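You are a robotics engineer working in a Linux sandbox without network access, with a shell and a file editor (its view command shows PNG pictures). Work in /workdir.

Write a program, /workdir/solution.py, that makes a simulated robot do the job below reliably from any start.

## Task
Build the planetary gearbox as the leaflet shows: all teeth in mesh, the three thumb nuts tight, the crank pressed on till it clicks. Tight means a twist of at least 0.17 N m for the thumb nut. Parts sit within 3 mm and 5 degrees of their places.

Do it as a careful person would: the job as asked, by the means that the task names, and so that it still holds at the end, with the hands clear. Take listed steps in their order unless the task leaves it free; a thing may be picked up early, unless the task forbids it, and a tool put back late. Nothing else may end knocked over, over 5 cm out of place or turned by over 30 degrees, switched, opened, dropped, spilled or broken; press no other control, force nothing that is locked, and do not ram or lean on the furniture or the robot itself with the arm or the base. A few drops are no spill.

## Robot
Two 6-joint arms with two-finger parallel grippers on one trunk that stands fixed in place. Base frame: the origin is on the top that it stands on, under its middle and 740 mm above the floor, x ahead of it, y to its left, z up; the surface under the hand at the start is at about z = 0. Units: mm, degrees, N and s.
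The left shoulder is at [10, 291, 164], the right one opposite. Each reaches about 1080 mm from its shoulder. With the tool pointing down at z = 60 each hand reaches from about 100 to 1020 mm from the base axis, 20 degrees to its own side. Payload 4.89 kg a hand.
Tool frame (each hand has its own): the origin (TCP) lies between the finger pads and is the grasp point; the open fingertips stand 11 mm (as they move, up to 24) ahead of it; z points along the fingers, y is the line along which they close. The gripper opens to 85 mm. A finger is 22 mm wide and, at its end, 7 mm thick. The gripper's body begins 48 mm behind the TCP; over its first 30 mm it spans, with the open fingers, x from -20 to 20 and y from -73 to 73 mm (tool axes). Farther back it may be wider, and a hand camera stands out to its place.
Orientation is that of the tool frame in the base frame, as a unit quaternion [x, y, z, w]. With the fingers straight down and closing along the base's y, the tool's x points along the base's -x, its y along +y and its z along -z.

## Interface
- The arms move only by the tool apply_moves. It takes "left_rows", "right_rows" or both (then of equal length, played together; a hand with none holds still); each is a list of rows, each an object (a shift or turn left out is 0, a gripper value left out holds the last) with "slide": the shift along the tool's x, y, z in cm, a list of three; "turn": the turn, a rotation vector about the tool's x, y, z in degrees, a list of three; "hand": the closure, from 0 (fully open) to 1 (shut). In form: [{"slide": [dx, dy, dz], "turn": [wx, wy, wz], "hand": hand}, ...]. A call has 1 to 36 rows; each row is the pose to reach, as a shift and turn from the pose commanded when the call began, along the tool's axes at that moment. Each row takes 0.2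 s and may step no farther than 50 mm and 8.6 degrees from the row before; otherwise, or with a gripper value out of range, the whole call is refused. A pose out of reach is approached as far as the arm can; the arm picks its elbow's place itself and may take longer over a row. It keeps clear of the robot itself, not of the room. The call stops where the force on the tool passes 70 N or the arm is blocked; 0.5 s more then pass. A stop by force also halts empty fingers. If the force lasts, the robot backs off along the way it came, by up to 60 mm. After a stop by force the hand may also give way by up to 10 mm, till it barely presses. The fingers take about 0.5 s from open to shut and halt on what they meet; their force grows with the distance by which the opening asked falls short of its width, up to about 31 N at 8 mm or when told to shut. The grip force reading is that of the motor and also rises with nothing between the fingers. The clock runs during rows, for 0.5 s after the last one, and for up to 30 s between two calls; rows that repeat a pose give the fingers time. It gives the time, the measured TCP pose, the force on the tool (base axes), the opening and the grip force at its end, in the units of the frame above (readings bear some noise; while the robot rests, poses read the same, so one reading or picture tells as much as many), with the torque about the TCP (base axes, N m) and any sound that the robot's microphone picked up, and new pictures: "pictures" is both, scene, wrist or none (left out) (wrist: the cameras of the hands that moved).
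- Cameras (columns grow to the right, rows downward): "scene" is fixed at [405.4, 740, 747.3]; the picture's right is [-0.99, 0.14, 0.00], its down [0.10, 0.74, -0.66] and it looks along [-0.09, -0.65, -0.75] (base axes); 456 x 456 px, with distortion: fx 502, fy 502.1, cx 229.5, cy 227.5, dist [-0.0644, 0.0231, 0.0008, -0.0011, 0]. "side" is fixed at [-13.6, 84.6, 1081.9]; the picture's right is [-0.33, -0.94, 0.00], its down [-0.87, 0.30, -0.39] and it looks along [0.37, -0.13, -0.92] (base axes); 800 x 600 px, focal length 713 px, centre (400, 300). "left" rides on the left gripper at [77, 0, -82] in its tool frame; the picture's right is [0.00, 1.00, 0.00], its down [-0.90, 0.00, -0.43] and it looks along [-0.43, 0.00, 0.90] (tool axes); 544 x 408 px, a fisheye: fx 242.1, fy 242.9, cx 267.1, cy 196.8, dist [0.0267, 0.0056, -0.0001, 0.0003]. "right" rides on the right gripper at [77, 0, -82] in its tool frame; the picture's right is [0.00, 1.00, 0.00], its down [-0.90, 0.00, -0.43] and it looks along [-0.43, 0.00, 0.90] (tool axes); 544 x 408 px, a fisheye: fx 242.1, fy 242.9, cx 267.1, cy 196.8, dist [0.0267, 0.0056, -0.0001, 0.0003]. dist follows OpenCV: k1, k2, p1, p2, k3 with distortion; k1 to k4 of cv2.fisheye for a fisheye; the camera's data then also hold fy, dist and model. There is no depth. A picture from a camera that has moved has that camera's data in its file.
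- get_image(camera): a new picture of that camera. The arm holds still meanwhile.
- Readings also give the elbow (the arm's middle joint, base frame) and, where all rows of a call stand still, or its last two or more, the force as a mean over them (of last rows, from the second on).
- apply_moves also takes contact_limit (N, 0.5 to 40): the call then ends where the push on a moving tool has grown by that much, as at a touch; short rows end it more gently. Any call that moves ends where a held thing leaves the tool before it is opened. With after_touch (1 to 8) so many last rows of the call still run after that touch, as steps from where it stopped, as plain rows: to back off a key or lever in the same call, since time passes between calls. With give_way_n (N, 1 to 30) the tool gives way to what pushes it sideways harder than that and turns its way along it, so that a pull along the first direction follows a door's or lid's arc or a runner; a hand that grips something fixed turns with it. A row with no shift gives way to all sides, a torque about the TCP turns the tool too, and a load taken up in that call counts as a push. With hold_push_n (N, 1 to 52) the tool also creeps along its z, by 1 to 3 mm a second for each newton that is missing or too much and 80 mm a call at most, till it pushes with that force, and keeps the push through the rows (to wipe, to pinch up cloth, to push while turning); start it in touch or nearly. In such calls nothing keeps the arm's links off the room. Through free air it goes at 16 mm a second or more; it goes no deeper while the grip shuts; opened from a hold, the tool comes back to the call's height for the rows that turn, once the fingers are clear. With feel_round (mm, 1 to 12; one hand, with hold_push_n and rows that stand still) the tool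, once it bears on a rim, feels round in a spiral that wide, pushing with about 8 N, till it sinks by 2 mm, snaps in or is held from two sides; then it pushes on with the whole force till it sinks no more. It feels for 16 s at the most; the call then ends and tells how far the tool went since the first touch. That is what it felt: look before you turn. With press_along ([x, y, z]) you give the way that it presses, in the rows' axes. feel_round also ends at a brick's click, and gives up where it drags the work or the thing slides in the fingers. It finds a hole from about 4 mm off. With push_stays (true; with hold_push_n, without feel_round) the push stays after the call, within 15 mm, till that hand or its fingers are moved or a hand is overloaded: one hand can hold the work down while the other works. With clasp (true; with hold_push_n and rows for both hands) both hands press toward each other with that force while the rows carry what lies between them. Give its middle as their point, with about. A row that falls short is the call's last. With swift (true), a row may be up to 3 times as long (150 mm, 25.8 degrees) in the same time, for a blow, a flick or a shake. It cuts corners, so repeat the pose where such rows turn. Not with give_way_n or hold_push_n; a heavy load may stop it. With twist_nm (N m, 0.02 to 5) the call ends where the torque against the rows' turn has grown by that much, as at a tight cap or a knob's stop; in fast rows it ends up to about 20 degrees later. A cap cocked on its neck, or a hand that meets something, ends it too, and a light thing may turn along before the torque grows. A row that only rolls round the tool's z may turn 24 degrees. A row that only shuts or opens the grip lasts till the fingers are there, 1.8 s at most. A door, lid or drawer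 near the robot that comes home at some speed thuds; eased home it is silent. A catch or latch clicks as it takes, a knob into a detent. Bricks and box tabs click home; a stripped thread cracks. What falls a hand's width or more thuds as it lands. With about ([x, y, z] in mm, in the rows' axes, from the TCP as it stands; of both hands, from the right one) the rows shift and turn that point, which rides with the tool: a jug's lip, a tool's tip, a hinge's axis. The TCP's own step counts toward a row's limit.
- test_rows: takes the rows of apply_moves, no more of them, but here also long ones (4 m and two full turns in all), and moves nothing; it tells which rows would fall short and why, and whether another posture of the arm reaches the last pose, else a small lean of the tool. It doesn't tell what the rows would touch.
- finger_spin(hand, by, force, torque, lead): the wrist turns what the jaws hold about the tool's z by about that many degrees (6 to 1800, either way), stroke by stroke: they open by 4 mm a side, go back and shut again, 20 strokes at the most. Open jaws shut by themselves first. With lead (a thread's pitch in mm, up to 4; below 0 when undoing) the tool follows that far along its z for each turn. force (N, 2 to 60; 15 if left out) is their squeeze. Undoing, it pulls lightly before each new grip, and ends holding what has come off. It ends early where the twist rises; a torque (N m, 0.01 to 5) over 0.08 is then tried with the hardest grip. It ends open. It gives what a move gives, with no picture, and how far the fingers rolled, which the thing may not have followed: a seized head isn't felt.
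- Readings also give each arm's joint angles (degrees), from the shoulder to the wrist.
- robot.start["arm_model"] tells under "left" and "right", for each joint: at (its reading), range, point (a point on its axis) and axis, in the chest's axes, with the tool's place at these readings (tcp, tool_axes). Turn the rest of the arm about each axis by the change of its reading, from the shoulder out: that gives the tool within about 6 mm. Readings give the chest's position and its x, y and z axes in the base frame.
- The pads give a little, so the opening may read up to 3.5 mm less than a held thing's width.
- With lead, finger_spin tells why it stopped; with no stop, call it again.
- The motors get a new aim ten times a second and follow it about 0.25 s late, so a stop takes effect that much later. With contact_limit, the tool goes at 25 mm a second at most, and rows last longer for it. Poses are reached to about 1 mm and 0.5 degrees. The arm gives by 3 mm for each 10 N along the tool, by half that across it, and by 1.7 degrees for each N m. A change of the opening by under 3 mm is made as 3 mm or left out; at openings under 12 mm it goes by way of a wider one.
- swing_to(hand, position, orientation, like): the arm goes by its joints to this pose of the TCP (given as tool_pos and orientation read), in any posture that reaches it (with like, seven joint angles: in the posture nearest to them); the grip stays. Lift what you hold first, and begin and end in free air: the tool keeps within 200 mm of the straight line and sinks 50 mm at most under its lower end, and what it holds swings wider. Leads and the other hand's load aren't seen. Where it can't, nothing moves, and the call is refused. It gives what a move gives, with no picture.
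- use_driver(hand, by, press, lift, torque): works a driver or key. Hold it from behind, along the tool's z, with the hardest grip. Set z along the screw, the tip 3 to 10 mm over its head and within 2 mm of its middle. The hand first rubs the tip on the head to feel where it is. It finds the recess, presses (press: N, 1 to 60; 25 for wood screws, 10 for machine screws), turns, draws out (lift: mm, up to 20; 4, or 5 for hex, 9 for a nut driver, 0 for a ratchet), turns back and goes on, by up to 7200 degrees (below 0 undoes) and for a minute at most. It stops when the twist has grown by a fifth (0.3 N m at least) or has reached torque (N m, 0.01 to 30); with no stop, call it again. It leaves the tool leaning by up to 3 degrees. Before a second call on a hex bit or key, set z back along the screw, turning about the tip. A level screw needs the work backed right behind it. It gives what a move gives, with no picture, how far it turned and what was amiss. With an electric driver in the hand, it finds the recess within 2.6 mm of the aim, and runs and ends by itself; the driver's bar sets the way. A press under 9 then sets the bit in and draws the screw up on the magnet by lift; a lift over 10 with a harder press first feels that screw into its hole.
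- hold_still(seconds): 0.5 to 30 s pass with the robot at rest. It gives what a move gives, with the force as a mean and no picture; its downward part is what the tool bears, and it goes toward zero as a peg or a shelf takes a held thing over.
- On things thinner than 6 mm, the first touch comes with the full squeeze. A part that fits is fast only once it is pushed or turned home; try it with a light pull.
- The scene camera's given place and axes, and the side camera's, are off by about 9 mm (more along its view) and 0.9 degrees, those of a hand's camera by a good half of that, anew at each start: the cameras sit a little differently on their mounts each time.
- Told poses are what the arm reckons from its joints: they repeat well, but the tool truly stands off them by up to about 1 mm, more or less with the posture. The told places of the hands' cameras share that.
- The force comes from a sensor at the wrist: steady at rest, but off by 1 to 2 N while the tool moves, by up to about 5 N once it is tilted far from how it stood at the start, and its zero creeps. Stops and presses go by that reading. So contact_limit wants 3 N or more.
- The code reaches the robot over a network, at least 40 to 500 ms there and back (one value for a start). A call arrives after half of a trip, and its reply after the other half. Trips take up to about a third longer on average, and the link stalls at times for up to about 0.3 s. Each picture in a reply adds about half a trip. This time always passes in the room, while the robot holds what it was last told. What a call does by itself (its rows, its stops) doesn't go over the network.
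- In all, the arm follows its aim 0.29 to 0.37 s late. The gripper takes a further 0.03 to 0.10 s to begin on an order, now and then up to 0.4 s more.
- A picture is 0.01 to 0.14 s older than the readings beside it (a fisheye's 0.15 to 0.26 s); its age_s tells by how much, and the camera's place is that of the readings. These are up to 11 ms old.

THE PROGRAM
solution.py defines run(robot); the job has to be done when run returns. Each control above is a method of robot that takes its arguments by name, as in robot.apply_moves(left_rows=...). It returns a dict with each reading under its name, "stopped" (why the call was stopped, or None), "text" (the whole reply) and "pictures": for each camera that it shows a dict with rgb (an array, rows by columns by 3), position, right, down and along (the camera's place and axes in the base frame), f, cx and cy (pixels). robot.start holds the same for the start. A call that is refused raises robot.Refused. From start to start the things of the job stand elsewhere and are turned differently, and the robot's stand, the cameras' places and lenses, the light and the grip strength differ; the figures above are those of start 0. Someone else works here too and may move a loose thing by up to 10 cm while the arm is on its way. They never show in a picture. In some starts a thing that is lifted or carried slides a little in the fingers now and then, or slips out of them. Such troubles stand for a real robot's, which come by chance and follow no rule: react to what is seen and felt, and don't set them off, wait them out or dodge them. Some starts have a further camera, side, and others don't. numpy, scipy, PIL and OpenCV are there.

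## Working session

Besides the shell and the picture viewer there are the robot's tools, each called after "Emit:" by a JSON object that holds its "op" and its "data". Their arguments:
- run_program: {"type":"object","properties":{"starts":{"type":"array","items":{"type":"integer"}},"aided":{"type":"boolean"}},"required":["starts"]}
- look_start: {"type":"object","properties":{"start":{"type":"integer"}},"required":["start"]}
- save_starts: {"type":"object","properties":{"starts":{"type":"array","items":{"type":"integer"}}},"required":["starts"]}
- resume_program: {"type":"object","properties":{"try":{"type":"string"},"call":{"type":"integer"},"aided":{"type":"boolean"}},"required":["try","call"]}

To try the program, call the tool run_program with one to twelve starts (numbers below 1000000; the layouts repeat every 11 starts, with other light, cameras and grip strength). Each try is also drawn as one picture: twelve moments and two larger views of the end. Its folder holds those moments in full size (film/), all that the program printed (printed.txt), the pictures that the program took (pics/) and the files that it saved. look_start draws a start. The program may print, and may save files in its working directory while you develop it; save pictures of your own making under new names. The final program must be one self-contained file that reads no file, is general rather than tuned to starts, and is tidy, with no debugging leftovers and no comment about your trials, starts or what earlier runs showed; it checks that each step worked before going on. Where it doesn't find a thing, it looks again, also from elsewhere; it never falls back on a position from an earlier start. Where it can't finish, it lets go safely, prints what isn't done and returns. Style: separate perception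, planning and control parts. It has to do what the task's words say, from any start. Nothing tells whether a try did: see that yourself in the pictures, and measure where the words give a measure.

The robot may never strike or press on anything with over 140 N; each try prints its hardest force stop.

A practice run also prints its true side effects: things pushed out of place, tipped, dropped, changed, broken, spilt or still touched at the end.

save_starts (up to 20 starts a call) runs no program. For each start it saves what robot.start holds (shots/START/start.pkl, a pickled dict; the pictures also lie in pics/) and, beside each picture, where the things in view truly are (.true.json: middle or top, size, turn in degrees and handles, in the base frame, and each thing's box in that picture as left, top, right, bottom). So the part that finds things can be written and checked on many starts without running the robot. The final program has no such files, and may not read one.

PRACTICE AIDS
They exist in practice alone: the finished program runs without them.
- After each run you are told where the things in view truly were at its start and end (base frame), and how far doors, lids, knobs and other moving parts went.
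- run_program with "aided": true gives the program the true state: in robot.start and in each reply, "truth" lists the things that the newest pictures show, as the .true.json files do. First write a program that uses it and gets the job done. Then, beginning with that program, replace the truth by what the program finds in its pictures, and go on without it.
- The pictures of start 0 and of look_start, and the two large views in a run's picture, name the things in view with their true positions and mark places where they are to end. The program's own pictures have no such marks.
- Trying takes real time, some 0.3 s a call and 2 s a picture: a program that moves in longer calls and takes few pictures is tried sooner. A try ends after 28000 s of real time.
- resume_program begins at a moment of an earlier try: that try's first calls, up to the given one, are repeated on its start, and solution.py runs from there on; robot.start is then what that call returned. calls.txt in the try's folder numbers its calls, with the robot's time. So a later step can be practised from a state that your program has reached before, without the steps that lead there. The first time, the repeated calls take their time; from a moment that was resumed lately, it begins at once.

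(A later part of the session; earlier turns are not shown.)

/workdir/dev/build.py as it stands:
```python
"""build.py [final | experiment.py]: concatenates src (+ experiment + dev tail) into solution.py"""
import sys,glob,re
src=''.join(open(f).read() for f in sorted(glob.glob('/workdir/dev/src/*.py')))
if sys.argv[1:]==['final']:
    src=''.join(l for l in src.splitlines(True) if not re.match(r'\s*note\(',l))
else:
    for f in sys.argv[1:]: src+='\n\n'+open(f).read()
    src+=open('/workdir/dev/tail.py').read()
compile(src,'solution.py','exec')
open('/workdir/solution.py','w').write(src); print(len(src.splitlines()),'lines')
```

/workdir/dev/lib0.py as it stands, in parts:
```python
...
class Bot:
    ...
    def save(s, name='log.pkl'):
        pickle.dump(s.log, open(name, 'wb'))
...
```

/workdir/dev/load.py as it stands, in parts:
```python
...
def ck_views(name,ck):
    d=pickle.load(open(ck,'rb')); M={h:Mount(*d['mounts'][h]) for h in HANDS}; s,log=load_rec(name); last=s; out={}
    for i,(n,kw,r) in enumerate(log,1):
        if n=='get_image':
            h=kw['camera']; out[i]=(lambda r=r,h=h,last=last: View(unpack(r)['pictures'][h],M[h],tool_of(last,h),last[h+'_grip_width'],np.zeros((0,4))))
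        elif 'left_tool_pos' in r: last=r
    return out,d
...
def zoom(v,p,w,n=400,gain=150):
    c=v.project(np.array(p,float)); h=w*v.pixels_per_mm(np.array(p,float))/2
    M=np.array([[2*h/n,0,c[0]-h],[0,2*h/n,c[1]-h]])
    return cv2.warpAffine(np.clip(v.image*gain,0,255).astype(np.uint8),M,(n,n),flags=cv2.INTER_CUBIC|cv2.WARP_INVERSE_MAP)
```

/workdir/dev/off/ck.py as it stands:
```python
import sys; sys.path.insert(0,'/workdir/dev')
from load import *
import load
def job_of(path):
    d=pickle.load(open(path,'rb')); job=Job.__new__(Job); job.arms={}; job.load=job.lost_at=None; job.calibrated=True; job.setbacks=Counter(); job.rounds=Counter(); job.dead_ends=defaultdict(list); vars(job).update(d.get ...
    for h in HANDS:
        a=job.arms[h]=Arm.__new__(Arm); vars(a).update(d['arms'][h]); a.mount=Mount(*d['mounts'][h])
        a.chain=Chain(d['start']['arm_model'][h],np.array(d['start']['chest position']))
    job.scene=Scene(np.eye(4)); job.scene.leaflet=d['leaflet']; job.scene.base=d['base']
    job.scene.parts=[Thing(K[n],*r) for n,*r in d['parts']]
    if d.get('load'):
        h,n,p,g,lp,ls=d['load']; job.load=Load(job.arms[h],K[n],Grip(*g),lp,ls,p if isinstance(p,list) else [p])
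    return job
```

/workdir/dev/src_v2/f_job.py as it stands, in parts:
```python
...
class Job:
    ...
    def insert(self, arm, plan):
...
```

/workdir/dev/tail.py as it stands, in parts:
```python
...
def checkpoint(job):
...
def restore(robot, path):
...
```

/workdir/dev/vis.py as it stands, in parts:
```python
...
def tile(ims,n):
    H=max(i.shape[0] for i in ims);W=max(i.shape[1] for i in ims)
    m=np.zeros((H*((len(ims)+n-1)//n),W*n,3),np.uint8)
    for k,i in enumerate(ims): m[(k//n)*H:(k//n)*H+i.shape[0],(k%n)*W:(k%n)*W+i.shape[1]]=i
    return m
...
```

```bash
cd /workdir; cat runs/024_start133/printed.txt | cut -c1-160; grep -n "DROP\|examined\|candidates\|spot\|=====" runs/024_start133/trace.txt | tail -32 | cut -c1-260; ls runs/024_start133 | head -80 | tr '\n' ' '
```

```text
drops at [0, 1, 3, 7, 10, 11, 12]
DROP (0, 0) ring gear [368. 166. 101.] from gearbox 100
Setback: let fall.
DROP (1, 0) planet carrier [319.  69.  86.] from gearbox 33
Setback: let fall.
DROP (3, 0) planet gear [453. 176.  76.] from gearbox 175
Setback: let fall.
DROP (7, 0) spacer [286.  80.  88.] from gearbox 18
Setback: let fall.
Setback: a spacer is nowhere to be seen.
Setback: there is no way to bring the spacer to its seat.
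Setback: there is no way to bring the spacer to its seat.
Setback: there is no way to bring the spacer to its seat.
Setback: there is no way to bring the spacer to its seat.
Setback: there is no way to bring the spacer to its seat.
Setback: there is no way to bring the spacer to its seat.
Setback: there is no way to bring the spacer to its seat.
Setback: there is no way to bring the spacer to its seat.
Not done: mount a spacer, mount a spacer, mount a bearing bridge, mount a thumb nut, mount a thumb nut, mount a thumb nut, mount a crank
calls 647 real 963 cpu 253
838:   # ===== (7, 0) spacer checkpoint 555
848:   # candidates [(1, [402.0, -137.0, 8.0], 90, 516, np.float64(0.29)), (1, [402.0, -137.0, 8.0], 90, 504, np.float64(0.32)), (1, [403.0, -137.0, 8.0], 90, 516, np.float64(0.27)), (1, [401.0, -138.0, 7.0], 0, 455, np.float64(0.28))]
849:   # examined spacer [ 402.61 -137.51   10.57] None
850:   # ===== (7, 0) spacer checkpoint 564
860:   # spot [ 405. -135.   10.] 0.78
871:   # candidates [(1, [402.0, -137.0, 8.0], 90, 494, np.float64(0.48)), (0, [402.0, -138.0, 10.0], 117, 473, 0.63), (1, [403.0, -138.0, 8.0], 90, 479, np.float64(0.46)), (1, [402.0, -137.0, 8.0], 90, 490, np.float64(0.36))]
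872:   # examined spacer [ 405. -135.   10.] ('[ 407.46 -132.05    7.7 ] yaw -44.25 tilt 90.00', np.float64(0.48), 52)
873:   # ===== (7, 0) spacer checkpoint 583
876:   # ===== (7, 0) spacer checkpoint 584
886:   # candidates [(0, [402.0, -138.0, 10.0], 107, 586, 0.72), (0, [402.0, -138.0, 11.0], 72, 582, 0.71), (0, [402.0, -138.0, 11.0], 32, 594, 0.64), (0, [403.0, -137.0, 10.0], 16, 593, 0.62)]
887:   # examined spacer [ 402.3  -137.36    7.71] ('[ 395.14 -138.1    12.55] yaw 94.63 tilt 106.92', 0.72, 61)
888:   # ===== (7, 0) spacer checkpoint 593
891:   # ===== (7, 0) spacer checkpoint 594
901:   # candidates [(0, [403.0, -138.0, 11.0], 29, 493, 0.63), (1, [402.0, -135.0, 8.0], 90, 464, 0.47), (0, [403.0, -138.0, 12.0], 64, 430, 0.69), (0, [403.0, -137.0, 12.0], 63, 442, 0.64)]
902:   # examined spacer [ 402.2  -137.52   10.4 ] ('[ 406.8  -138.04    4.01] yaw -96.71 tilt 28.58', 0.63, 75)
903:   # ===== (7, 0) spacer checkpoint 603
906:   # ===== (7, 0) spacer checkpoint 604
916:   # candidates [(0, [403.0, -138.0, 11.0], 27, 577, 0.76), (0, [402.0, -137.0, 11.0], 23, 596, 0.68), (0, [403.0, -138.0, 11.0], 28, 566, 0.74), (0, [402.0, -138.0, 11.0], 25, 582, 0.68)]
917:   # examined spacer [ 403.29 -137.64   10.52] ('[ 405.82 -140.29    4.69] yaw -131.35 tilt 27.25', 0.76, 86)
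918:   # ===== (7, 0) spacer checkpoint 613
921:   # ===== (7, 0) spacer checkpoint 614
932:   # candidates [(1, [402.0, -138.0, 8.0], 90, 487, np.float64(0.45)), (1, [404.0, -138.0, 7.0], 0, 473, np.float64(0.27)), (1, [404.0, -137.0, 8.0], 90, 504, 0.0), (1, [401.0, -134.0, 8.0], 90, 434, 0.26)]
933:   # examined spacer [ 403.28 -138.07   11.27] ('[ 405.07 -144.44    7.7 ] yaw -157.71 tilt 90.00', np.float64(0.45), 50)
934:   # ===== (7, 0) spacer checkpoint 624
937:   # ===== (7, 0) spacer checkpoint 625
947:   # candidates [(0, [403.0, -137.0, 10.0], 18, 603, 0.66), (0, [402.0, -138.0, 10.0], 27, 592, 0.62), (0, [402.0, -137.0, 10.0], 24, 597, 0.58), (0, [402.0, -137.0, 10.0], 78, 562, 0.65)]
948:   # examined spacer [ 402.25 -137.6     7.71] ('[ 403.63 -139.5     2.6 ] yaw -165.10 tilt 18.01', 0.66, 84)
949:   # ===== (7, 0) spacer checkpoint 634
952:   # ===== (7, 0) spacer checkpoint 635
962:   # candidates [(0, [403.0, -138.0, 10.0], 31, 494, 0.57), (0, [403.0, -136.0, 9.0], 73, 491, 0.51), (1, [402.0, -135.0, 8.0], 90, 457, 0.45), (1, [402.0, -135.0, 8.0], 90, 459, 0.44)]
963:   # examined spacer [ 403.03 -137.3     9.64] ('[ 406.72 -137.69    3.91] yaw -91.03 tilt 30.62', 0.57, 68)
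964:   # ===== (7, 0) spacer checkpoint 644
calls.txt ck100.pkl ck116.pkl ck126.pkl ck148.pkl ck164.pkl ck173.pkl ck186.pkl ck188.pkl ck206.pkl ck222.pkl ck231.pkl ck252.pkl ck273.pkl ck286.pkl ck288.pkl ck297.pkl ck306.pkl ck327.pkl ck348.pkl ck369.pkl ck390.pkl ck403.pkl ck405.pkl ck498.pkl ck499.pkl ck518.pkl ck527.pkl ck554.pkl ck555.pkl ck564.pkl ck583.pkl ck584.pkl ck593.pkl ck594.pkl ck603.pkl ck604.pkl ck613.pkl ck614.pkl ck624.pkl ck625.pkl ck634.pkl ck635.pkl ck644.pkl ck66.pkl ck81.pkl ck82.pkl ck91.pkl film film.png pics printed.txt rec.pkl solution.py trace.txt 
```

```bash
cd /workdir; sed -n 770,860p runs/024_start133/trace.txt | grep -n "get_image\|#" | cut -c1-160 | head -50; cat > /tmp/v1.py <<'E'
import sys; sys.path.insert(0,'/workdir/dev/off')
from ck import *
V,d=ck_views('024_start133','/workdir/runs/024_start133/ck564.pkl')
print(d['base'][:3,3],[k for k in V if 405<k<584])
E
python /tmp/v1.py; cat dev/vis.py | head -40
```

```text
1:505 get_image {'camera': 'right'}  
2:   # top fit [ 205.48 -280.     -0.  ] yaw 0.00 tilt 0.00 1.0 62
3:   # plan spacer right False part [ 205.48 -280.     -0.  ] yaw 0.00 tilt 0.00 pick yaw 15 tilt 15 goal [ 279.99 -260.01    0.  ] yaw 0.00 tilt 0.00 tilt 15
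6:508 get_image {'camera': 'right'}  
7:   # both fit [ 205.48 -280.     -0.16] yaw 0.00 tilt 0.00 1.0 119 close 1.0 57
10:511 get_image {'camera': 'right'}  
11:   # gripped 14.5 15.0 seen [ 0.08 -0.22  0.16] [ 0.06 -0.24  0.07] 1.0 23 apart 0.28
19:   # ===== (7, 0) spacer checkpoint 518
22:521 get_image {'camera': 'right'}  
25:524 get_image {'camera': 'right'}  
28:527 get_image {'camera': 'right'}  
29:   # candidates [(1, [280.0, -260.0, 7.0], 0, 665, 1.0), (1, [280.0, -260.0, 8.0], 90, 627, 0.7), (1, [280.0, -260.0, 8.0], 90, 625, 0.7), (1, [280.0, -260.0
30:   # examined spacer [ 280.  -260.     7.4] ('[ 279.94 -259.97    0.  ] yaw -2.31 tilt 0.00', 1.0, 220)
31:   # ===== (7, 0) spacer checkpoint 527
34:530 get_image {'camera': 'right'}  
37:533 get_image {'camera': 'right'}  
40:536 get_image {'camera': 'right'}  
41:   # new bearing bridge [ 402.67 -137.55   -0.  ] yaw 23.09 tilt 0.00 0.84 0
42:   # spot [ 470. -540.   10.] 0.59
45:539 get_image {'camera': 'right'}  
48:542 get_image {'camera': 'right'}  
51:545 get_image {'camera': 'right'}  
52:   # candidates [(1, [506.0, -554.0, 8.0], 90, 246, 0.1), (1, [497.0, -542.0, 8.0], 90, 198, 0.06), (1, [494.0, -553.0, 8.0], 90, 127, 0.0), (1, [494.0, -554
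53:   # examined spacer [ 470. -540.   10.] None
54:   # spot [ 405. -135.   10.] 0.55
57:548 get_image {'camera': 'right'}  
60:551 get_image {'camera': 'right'}  
63:554 get_image {'camera': 'right'}  
64:   # candidates [(0, [403.0, -138.0, 11.0], 115, 521, 0.66), (0, [403.0, -137.0, 10.0], 18, 552, 0.52), (1, [403.0, -137.0, 8.0], 90, 538, np.float64(0.44)),
65:   # examined spacer [ 405. -135.   10.] ('[ 402.59 -144.23   13.68] yaw 179.71 tilt 114.92', 0.66, 51)
66:   # ===== (7, 0) spacer checkpoint 554
67:   # SETBACK there is no way to bring the spacer to its seat checkpoint 554 
69:   # ===== (7, 0) spacer checkpoint 555
72:558 get_image {'camera': 'right'}  
75:561 get_image {'camera': 'right'}  
78:564 get_image {'camera': 'right'}  
79:   # candidates [(1, [402.0, -137.0, 8.0], 90, 516, np.float64(0.29)), (1, [402.0, -137.0, 8.0], 90, 504, np.float64(0.32)), (1, [403.0, -137.0, 8.0], 90, 51
80:   # examined spacer [ 402.61 -137.51   10.57] None
81:   # ===== (7, 0) spacer checkpoint 564
84:567 get_image {'camera': 'right'}  
87:570 get_image {'camera': 'right'}  
90:573 get_image {'camera': 'right'}  
91:   # spot [ 405. -135.   10.] 0.78
[297.47  94.41   0.  ] [408, 411, 414, 417, 420, 424, 428, 431, 434, 437, 440, 443, 449, 451, 453, 455, 457, 460, 462, 464, 466, 468, 472, 475, 478, 481, 484, 487, 492, 495, 498, 502, 505, 508, 511, 521, 524, 527, 530, 533, 536, 539, 542, 545, 548, 551, 554, 558, 561, 564, 567, 570, 573, 576, 580, 583]
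import numpy as np, cv2, pickle
def rect(pic, f=500, size=(900,700), R=None):
    """pinhole view of a fisheye picture"""
    K=np.array([[pic['f'],0,pic['cx']],[0,pic['fy'],pic['cy']],[0,0,1]])
    P=np.array([[f,0,size[0]/2],[0,f,size[1]/2],[0,0,1]])
    m1,m2=cv2.fisheye.initUndistortRectifyMap(K,np.array(pic['dist'],float),np.eye(3) if R is None else R,P,size,cv2.CV_32FC1)
    return cv2.remap(pic['rgb'],m1,m2,cv2.INTER_CUBIC)
def save(name,img): cv2.imwrite('/workdir/dev/v/'+name+'.png',np.ascontiguousarray(img[...,::-1]))
def tile(ims,n):
    H=max(i.shape[0] for i in ims);W=max(i.shape[1] for i in ims)
    m=np.zeros((H*((len(ims)+n-1)//n),W*n,3),np.uint8)
    for k,i in enumerate(ims): m[(k//n)*H:(k//n)*H+i.shape[0],(k%n)*W:(k%n)*W+i.shape[1]]=i
    return m
def project(pic,P):
    P=np.asarray(P,float); d=P-pic['position']
    x=d@pic['right'];y=d@pic['down'];z=d@pic['along']
    r=np.hypot(x,y)+1e-9; th=np.arctan2(r,z); k=pic['dist']; t2=th*th
    td=th*(1+t2*(k[0]+t2*(k[1]+t2*(k[2]+t2*k[3]))))
    return np.stack([pic['cx']+pic['f']*td*x/r,pic['cy']+pic['fy']*td*y/r],-1)
def plane(pic,o,u,v,w,h,s):
    a,b=np.meshgrid((np.arange(int(w*s))+.5)/s-w/2,(np.arange(int(h*s))+.5)/s-h/2)
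    uv=project(pic,np.array(o)+a[...,None]*np.array(u)+b[...,None]*np.array(v)).astype(np.float32)
    return cv2.remap(pic['rgb'],uv[...,0],uv[...,1],cv2.INTER_CUBIC)
def aim(pic,P,w,n=300):
    """pinhole zoom toward point P covering w mm"""
    P=np.array(P,float); z=P-pic['position']; z/=np.linalg.norm(z)
    x=np.cross(z,[0,0,1.]) if abs(z[2])<0.995 else -np.array(pic['right']); x/=np.linalg.norm(x); y=np.cross(z,x)
    return plane(pic,P,x,y,w,w,n/w)
```

```bash
cd /workdir; cat > /tmp/v1.py <<'E'
import sys; sys.path.insert(0,'/workdir/dev/off')
from ck import *
V,d=ck_views('024_start133','/workdir/runs/024_start133/ck564.pkl')
b=d['base'][:3,3]
vis.save('a',vis.tile([zoom(V[k](),b+(0,0,15),230,420,gain=220) for k in (437,440,443,567,570,573)],3))
E
python /tmp/v1.py
```

```text
(no output)
```

View /workdir/dev/v/a.png

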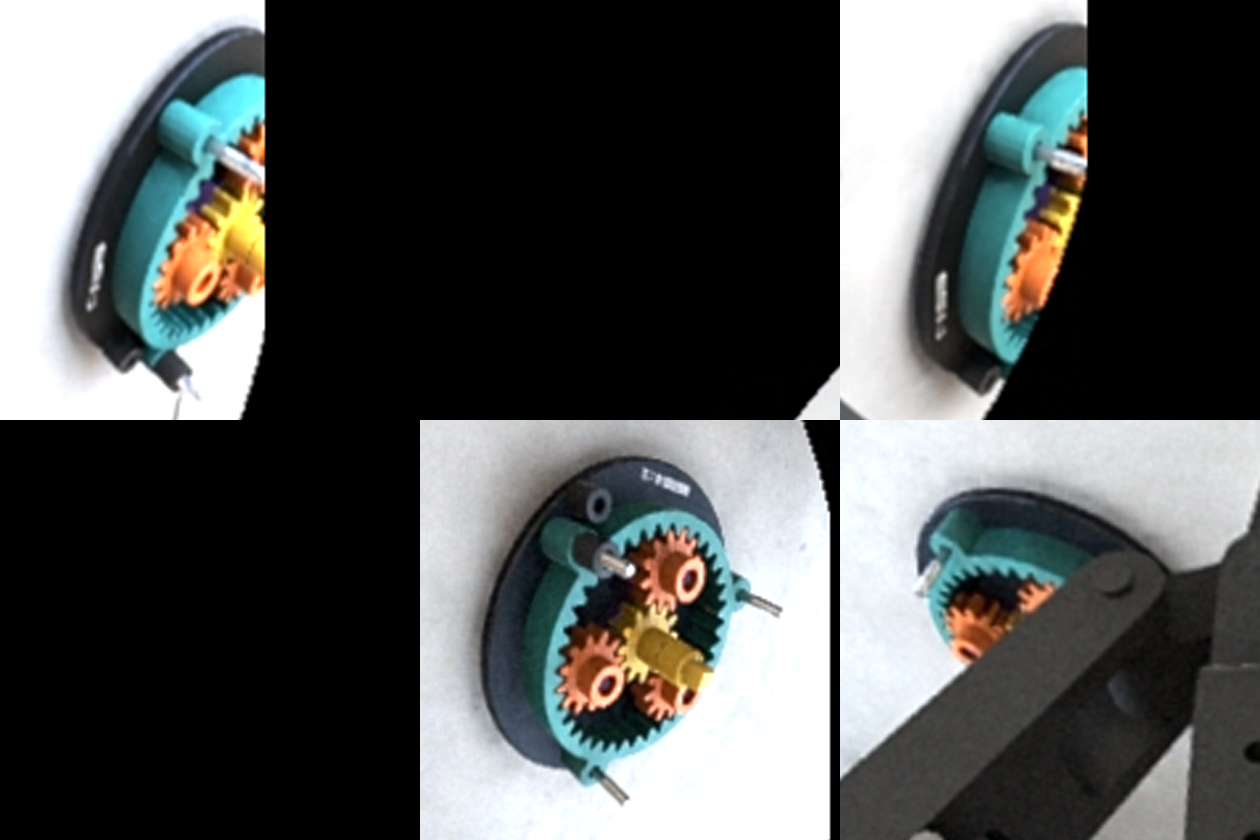

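```bash
cd /workdir; cat > /tmp/v1.py <<'E'
import sys; sys.path.insert(0,'/workdir/dev/off')
from ck import *
V,d=ck_views('024_start133','/workdir/runs/024_start133/ck564.pkl')
b=d['base'][:3,3]
vis.save('a',vis.tile([zoom(V[k](),b+(0,0,15),200,420,gain=260) for k in (408,411,414,417,420,424)],3))
E
python /tmp/v1.py; grep -n "^40[0-9]\|^41[0-9]\|^42[0-9]" runs/024_start133/trace.txt | grep -v test_rows | cut -c1-150
```

```text
635:400 apply_moves {'left_rows': 6} t=773.2 p=[193.9, -32.4, 71.4] F=[0.7, -0.9, -1.4] M=[0.12, 0.09, 0.0] w=14.5 g=37.8  
637:402 apply_moves {'left_rows': 7} t=775.9 p=[286.2, 79.5, 114.0] F=[0.9, -0.8, -0.4] M=[0.12, 0.12, 0.01] w=40.5 g=0.0  
638:403 apply_moves {'left_rows': 1} t=777.2 p=[286.1, 79.3, 113.9] F=[0.7, -0.9, -0.6] M=[0.13, 0.09, 0.01] w=0.0 g=26.4  
641:404 apply_moves {'left_rows': 1} t=778.6 p=[286.1, 79.3, 113.9] F=[0.8, -1.1, -0.5] M=[0.16, 0.11, 0.01] w=21.9 g=0.1  
642:405 apply_moves {'left_rows': 3} t=780.2 p=[286.1, 79.4, 120.1] F=[0.9, -0.2, -1.0] M=[0.01, 0.11, 0.01] w=21.9 g=0.0  
645:407 apply_moves {'left_rows': 5} t=782.5 p=[334.9, 56.0, 186.7] F=[0.5, -0.3, -0.9] M=[0.04, 0.07, 0.02] w=21.9 g=0.0  
646:408 get_image {'camera': 'left'}  
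648:410 apply_moves {'left_rows': 15} t=787.3 p=[262.5, 58.4, 156.0] F=[1.1, -0.5, -0.1] M=[0.06, 0.14, 0.02] w=21.9 g=0.0  
649:411 get_image {'camera': 'left'}  
651:413 apply_moves {'left_rows': 28} t=794.7 p=[333.6, 128.2, 156.5] F=[0.3, -1.0, -0.1] M=[0.14, 0.04, 0.02] w=21.9 g=0.0  
652:414 get_image {'camera': 'left'}  
659:416 apply_moves {'left_rows': 19} t=802.8 p=[-27.2, 273.1, 69.3] F=[0.8, -0.6, -0.1] M=[0.09, 0.11, 0.07] w=21.9 g=0.1  
660:417 get_image {'camera': 'left'}  
662:419 apply_moves {'left_rows': 8} t=806.2 p=[24.1, 295.3, 62.5] F=[0.7, -1.2, -0.6] M=[0.23, 0.1, 0.09] w=21.9 g=0.1  
663:420 get_image {'camera': 'left'}  
665:422 apply_moves {'left_rows': 36} t=815.4 p=[104.7, 263.9, 180.1] F=[0.4, -0.7, -1.0] M=[0.15, 0.07, 0.0] w=21.9 g=0.0  
666:423 apply_moves {'left_rows': 4} t=817.2 p=[104.8, 263.4, 140.1] F=[1.2, -1.1, -0.2] M=[0.18, 0.16, 0.03] w=21.9 g=0.1  
667:424 get_image {'camera': 'left'}  
672:426 apply_moves {'left_rows': 36} t=827.3 p=[-61.1, 261.6, 140.0] F=[1.0, -1.0, 0.0] M=[0.16, 0.15, 0.09] w=21.9 g=0.1  
673:427 apply_moves {'left_rows': 8} t=829.9 p=[-76.3, 269.8, 52.1] F=[0.5, -0.9, 0.1] M=[0.13, 0.08, 0.08] w=21.9 g=0.1  
674:428 get_image {'camera': 'left'}  
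```

View /workdir/dev/v/a.png

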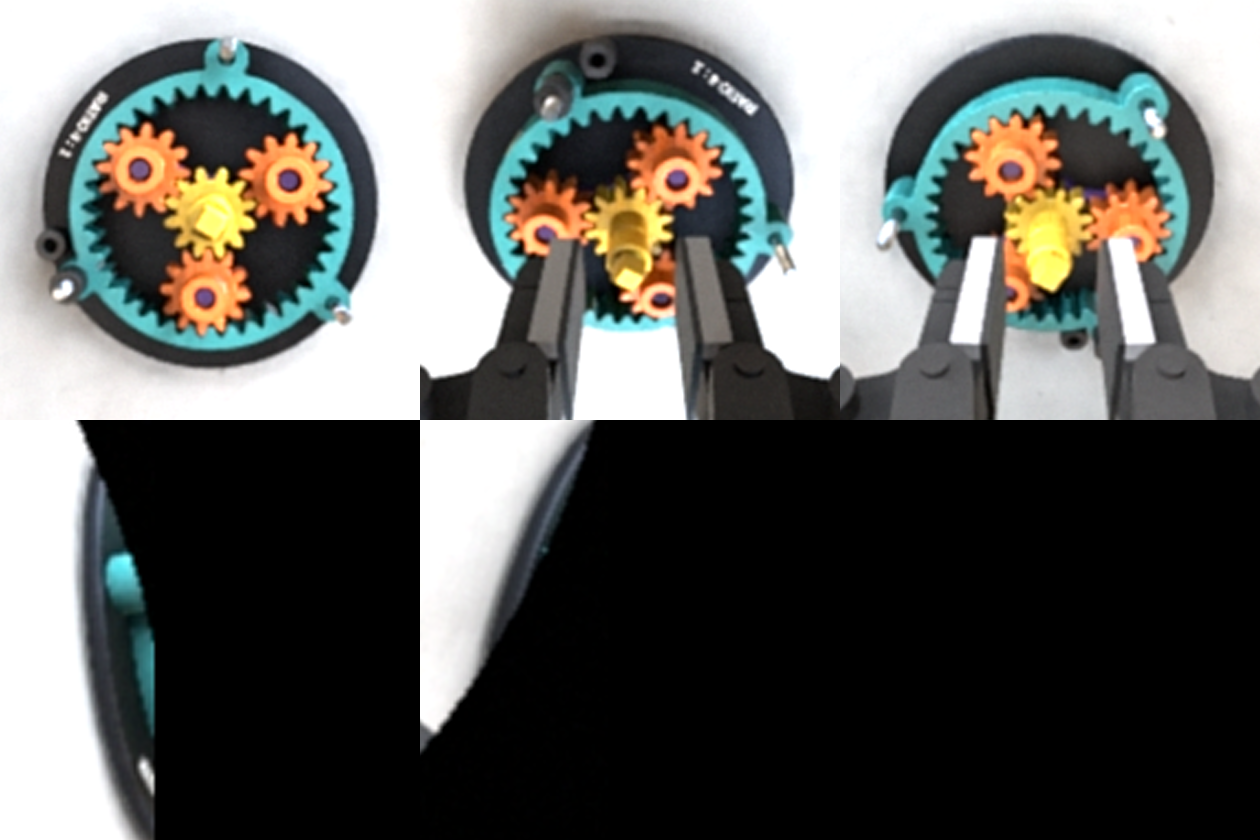

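```bash
cd /workdir; python dev/build.py; cat > /tmp/t.py <<'E'
import sys; sys.path.insert(0,'/workdir/dev/off')
import importlib.util
spec=importlib.util.spec_from_file_location('sol','/workdir/solution.py'); m=importlib.util.module_from_spec(spec); sys.modules['sol']=m; spec.loader.exec_module(m)
import glob,pickle,numpy as np
class R: start={'pictures':{}}
for f in sorted(glob.glob('/workdir/runs/026_start15*/ck*.pkl')):
    if pickle.load(open(f,'rb')).get('load'):
        job=m.restore(R,f); m._REC=R; print(f,m.checkpoint(job),len(job.load.places)); break
E
python /tmp/t.py
```

```text
2435 lines
/workdir/runs/026_start151/ck324.pkl checkpoint 324 1
```

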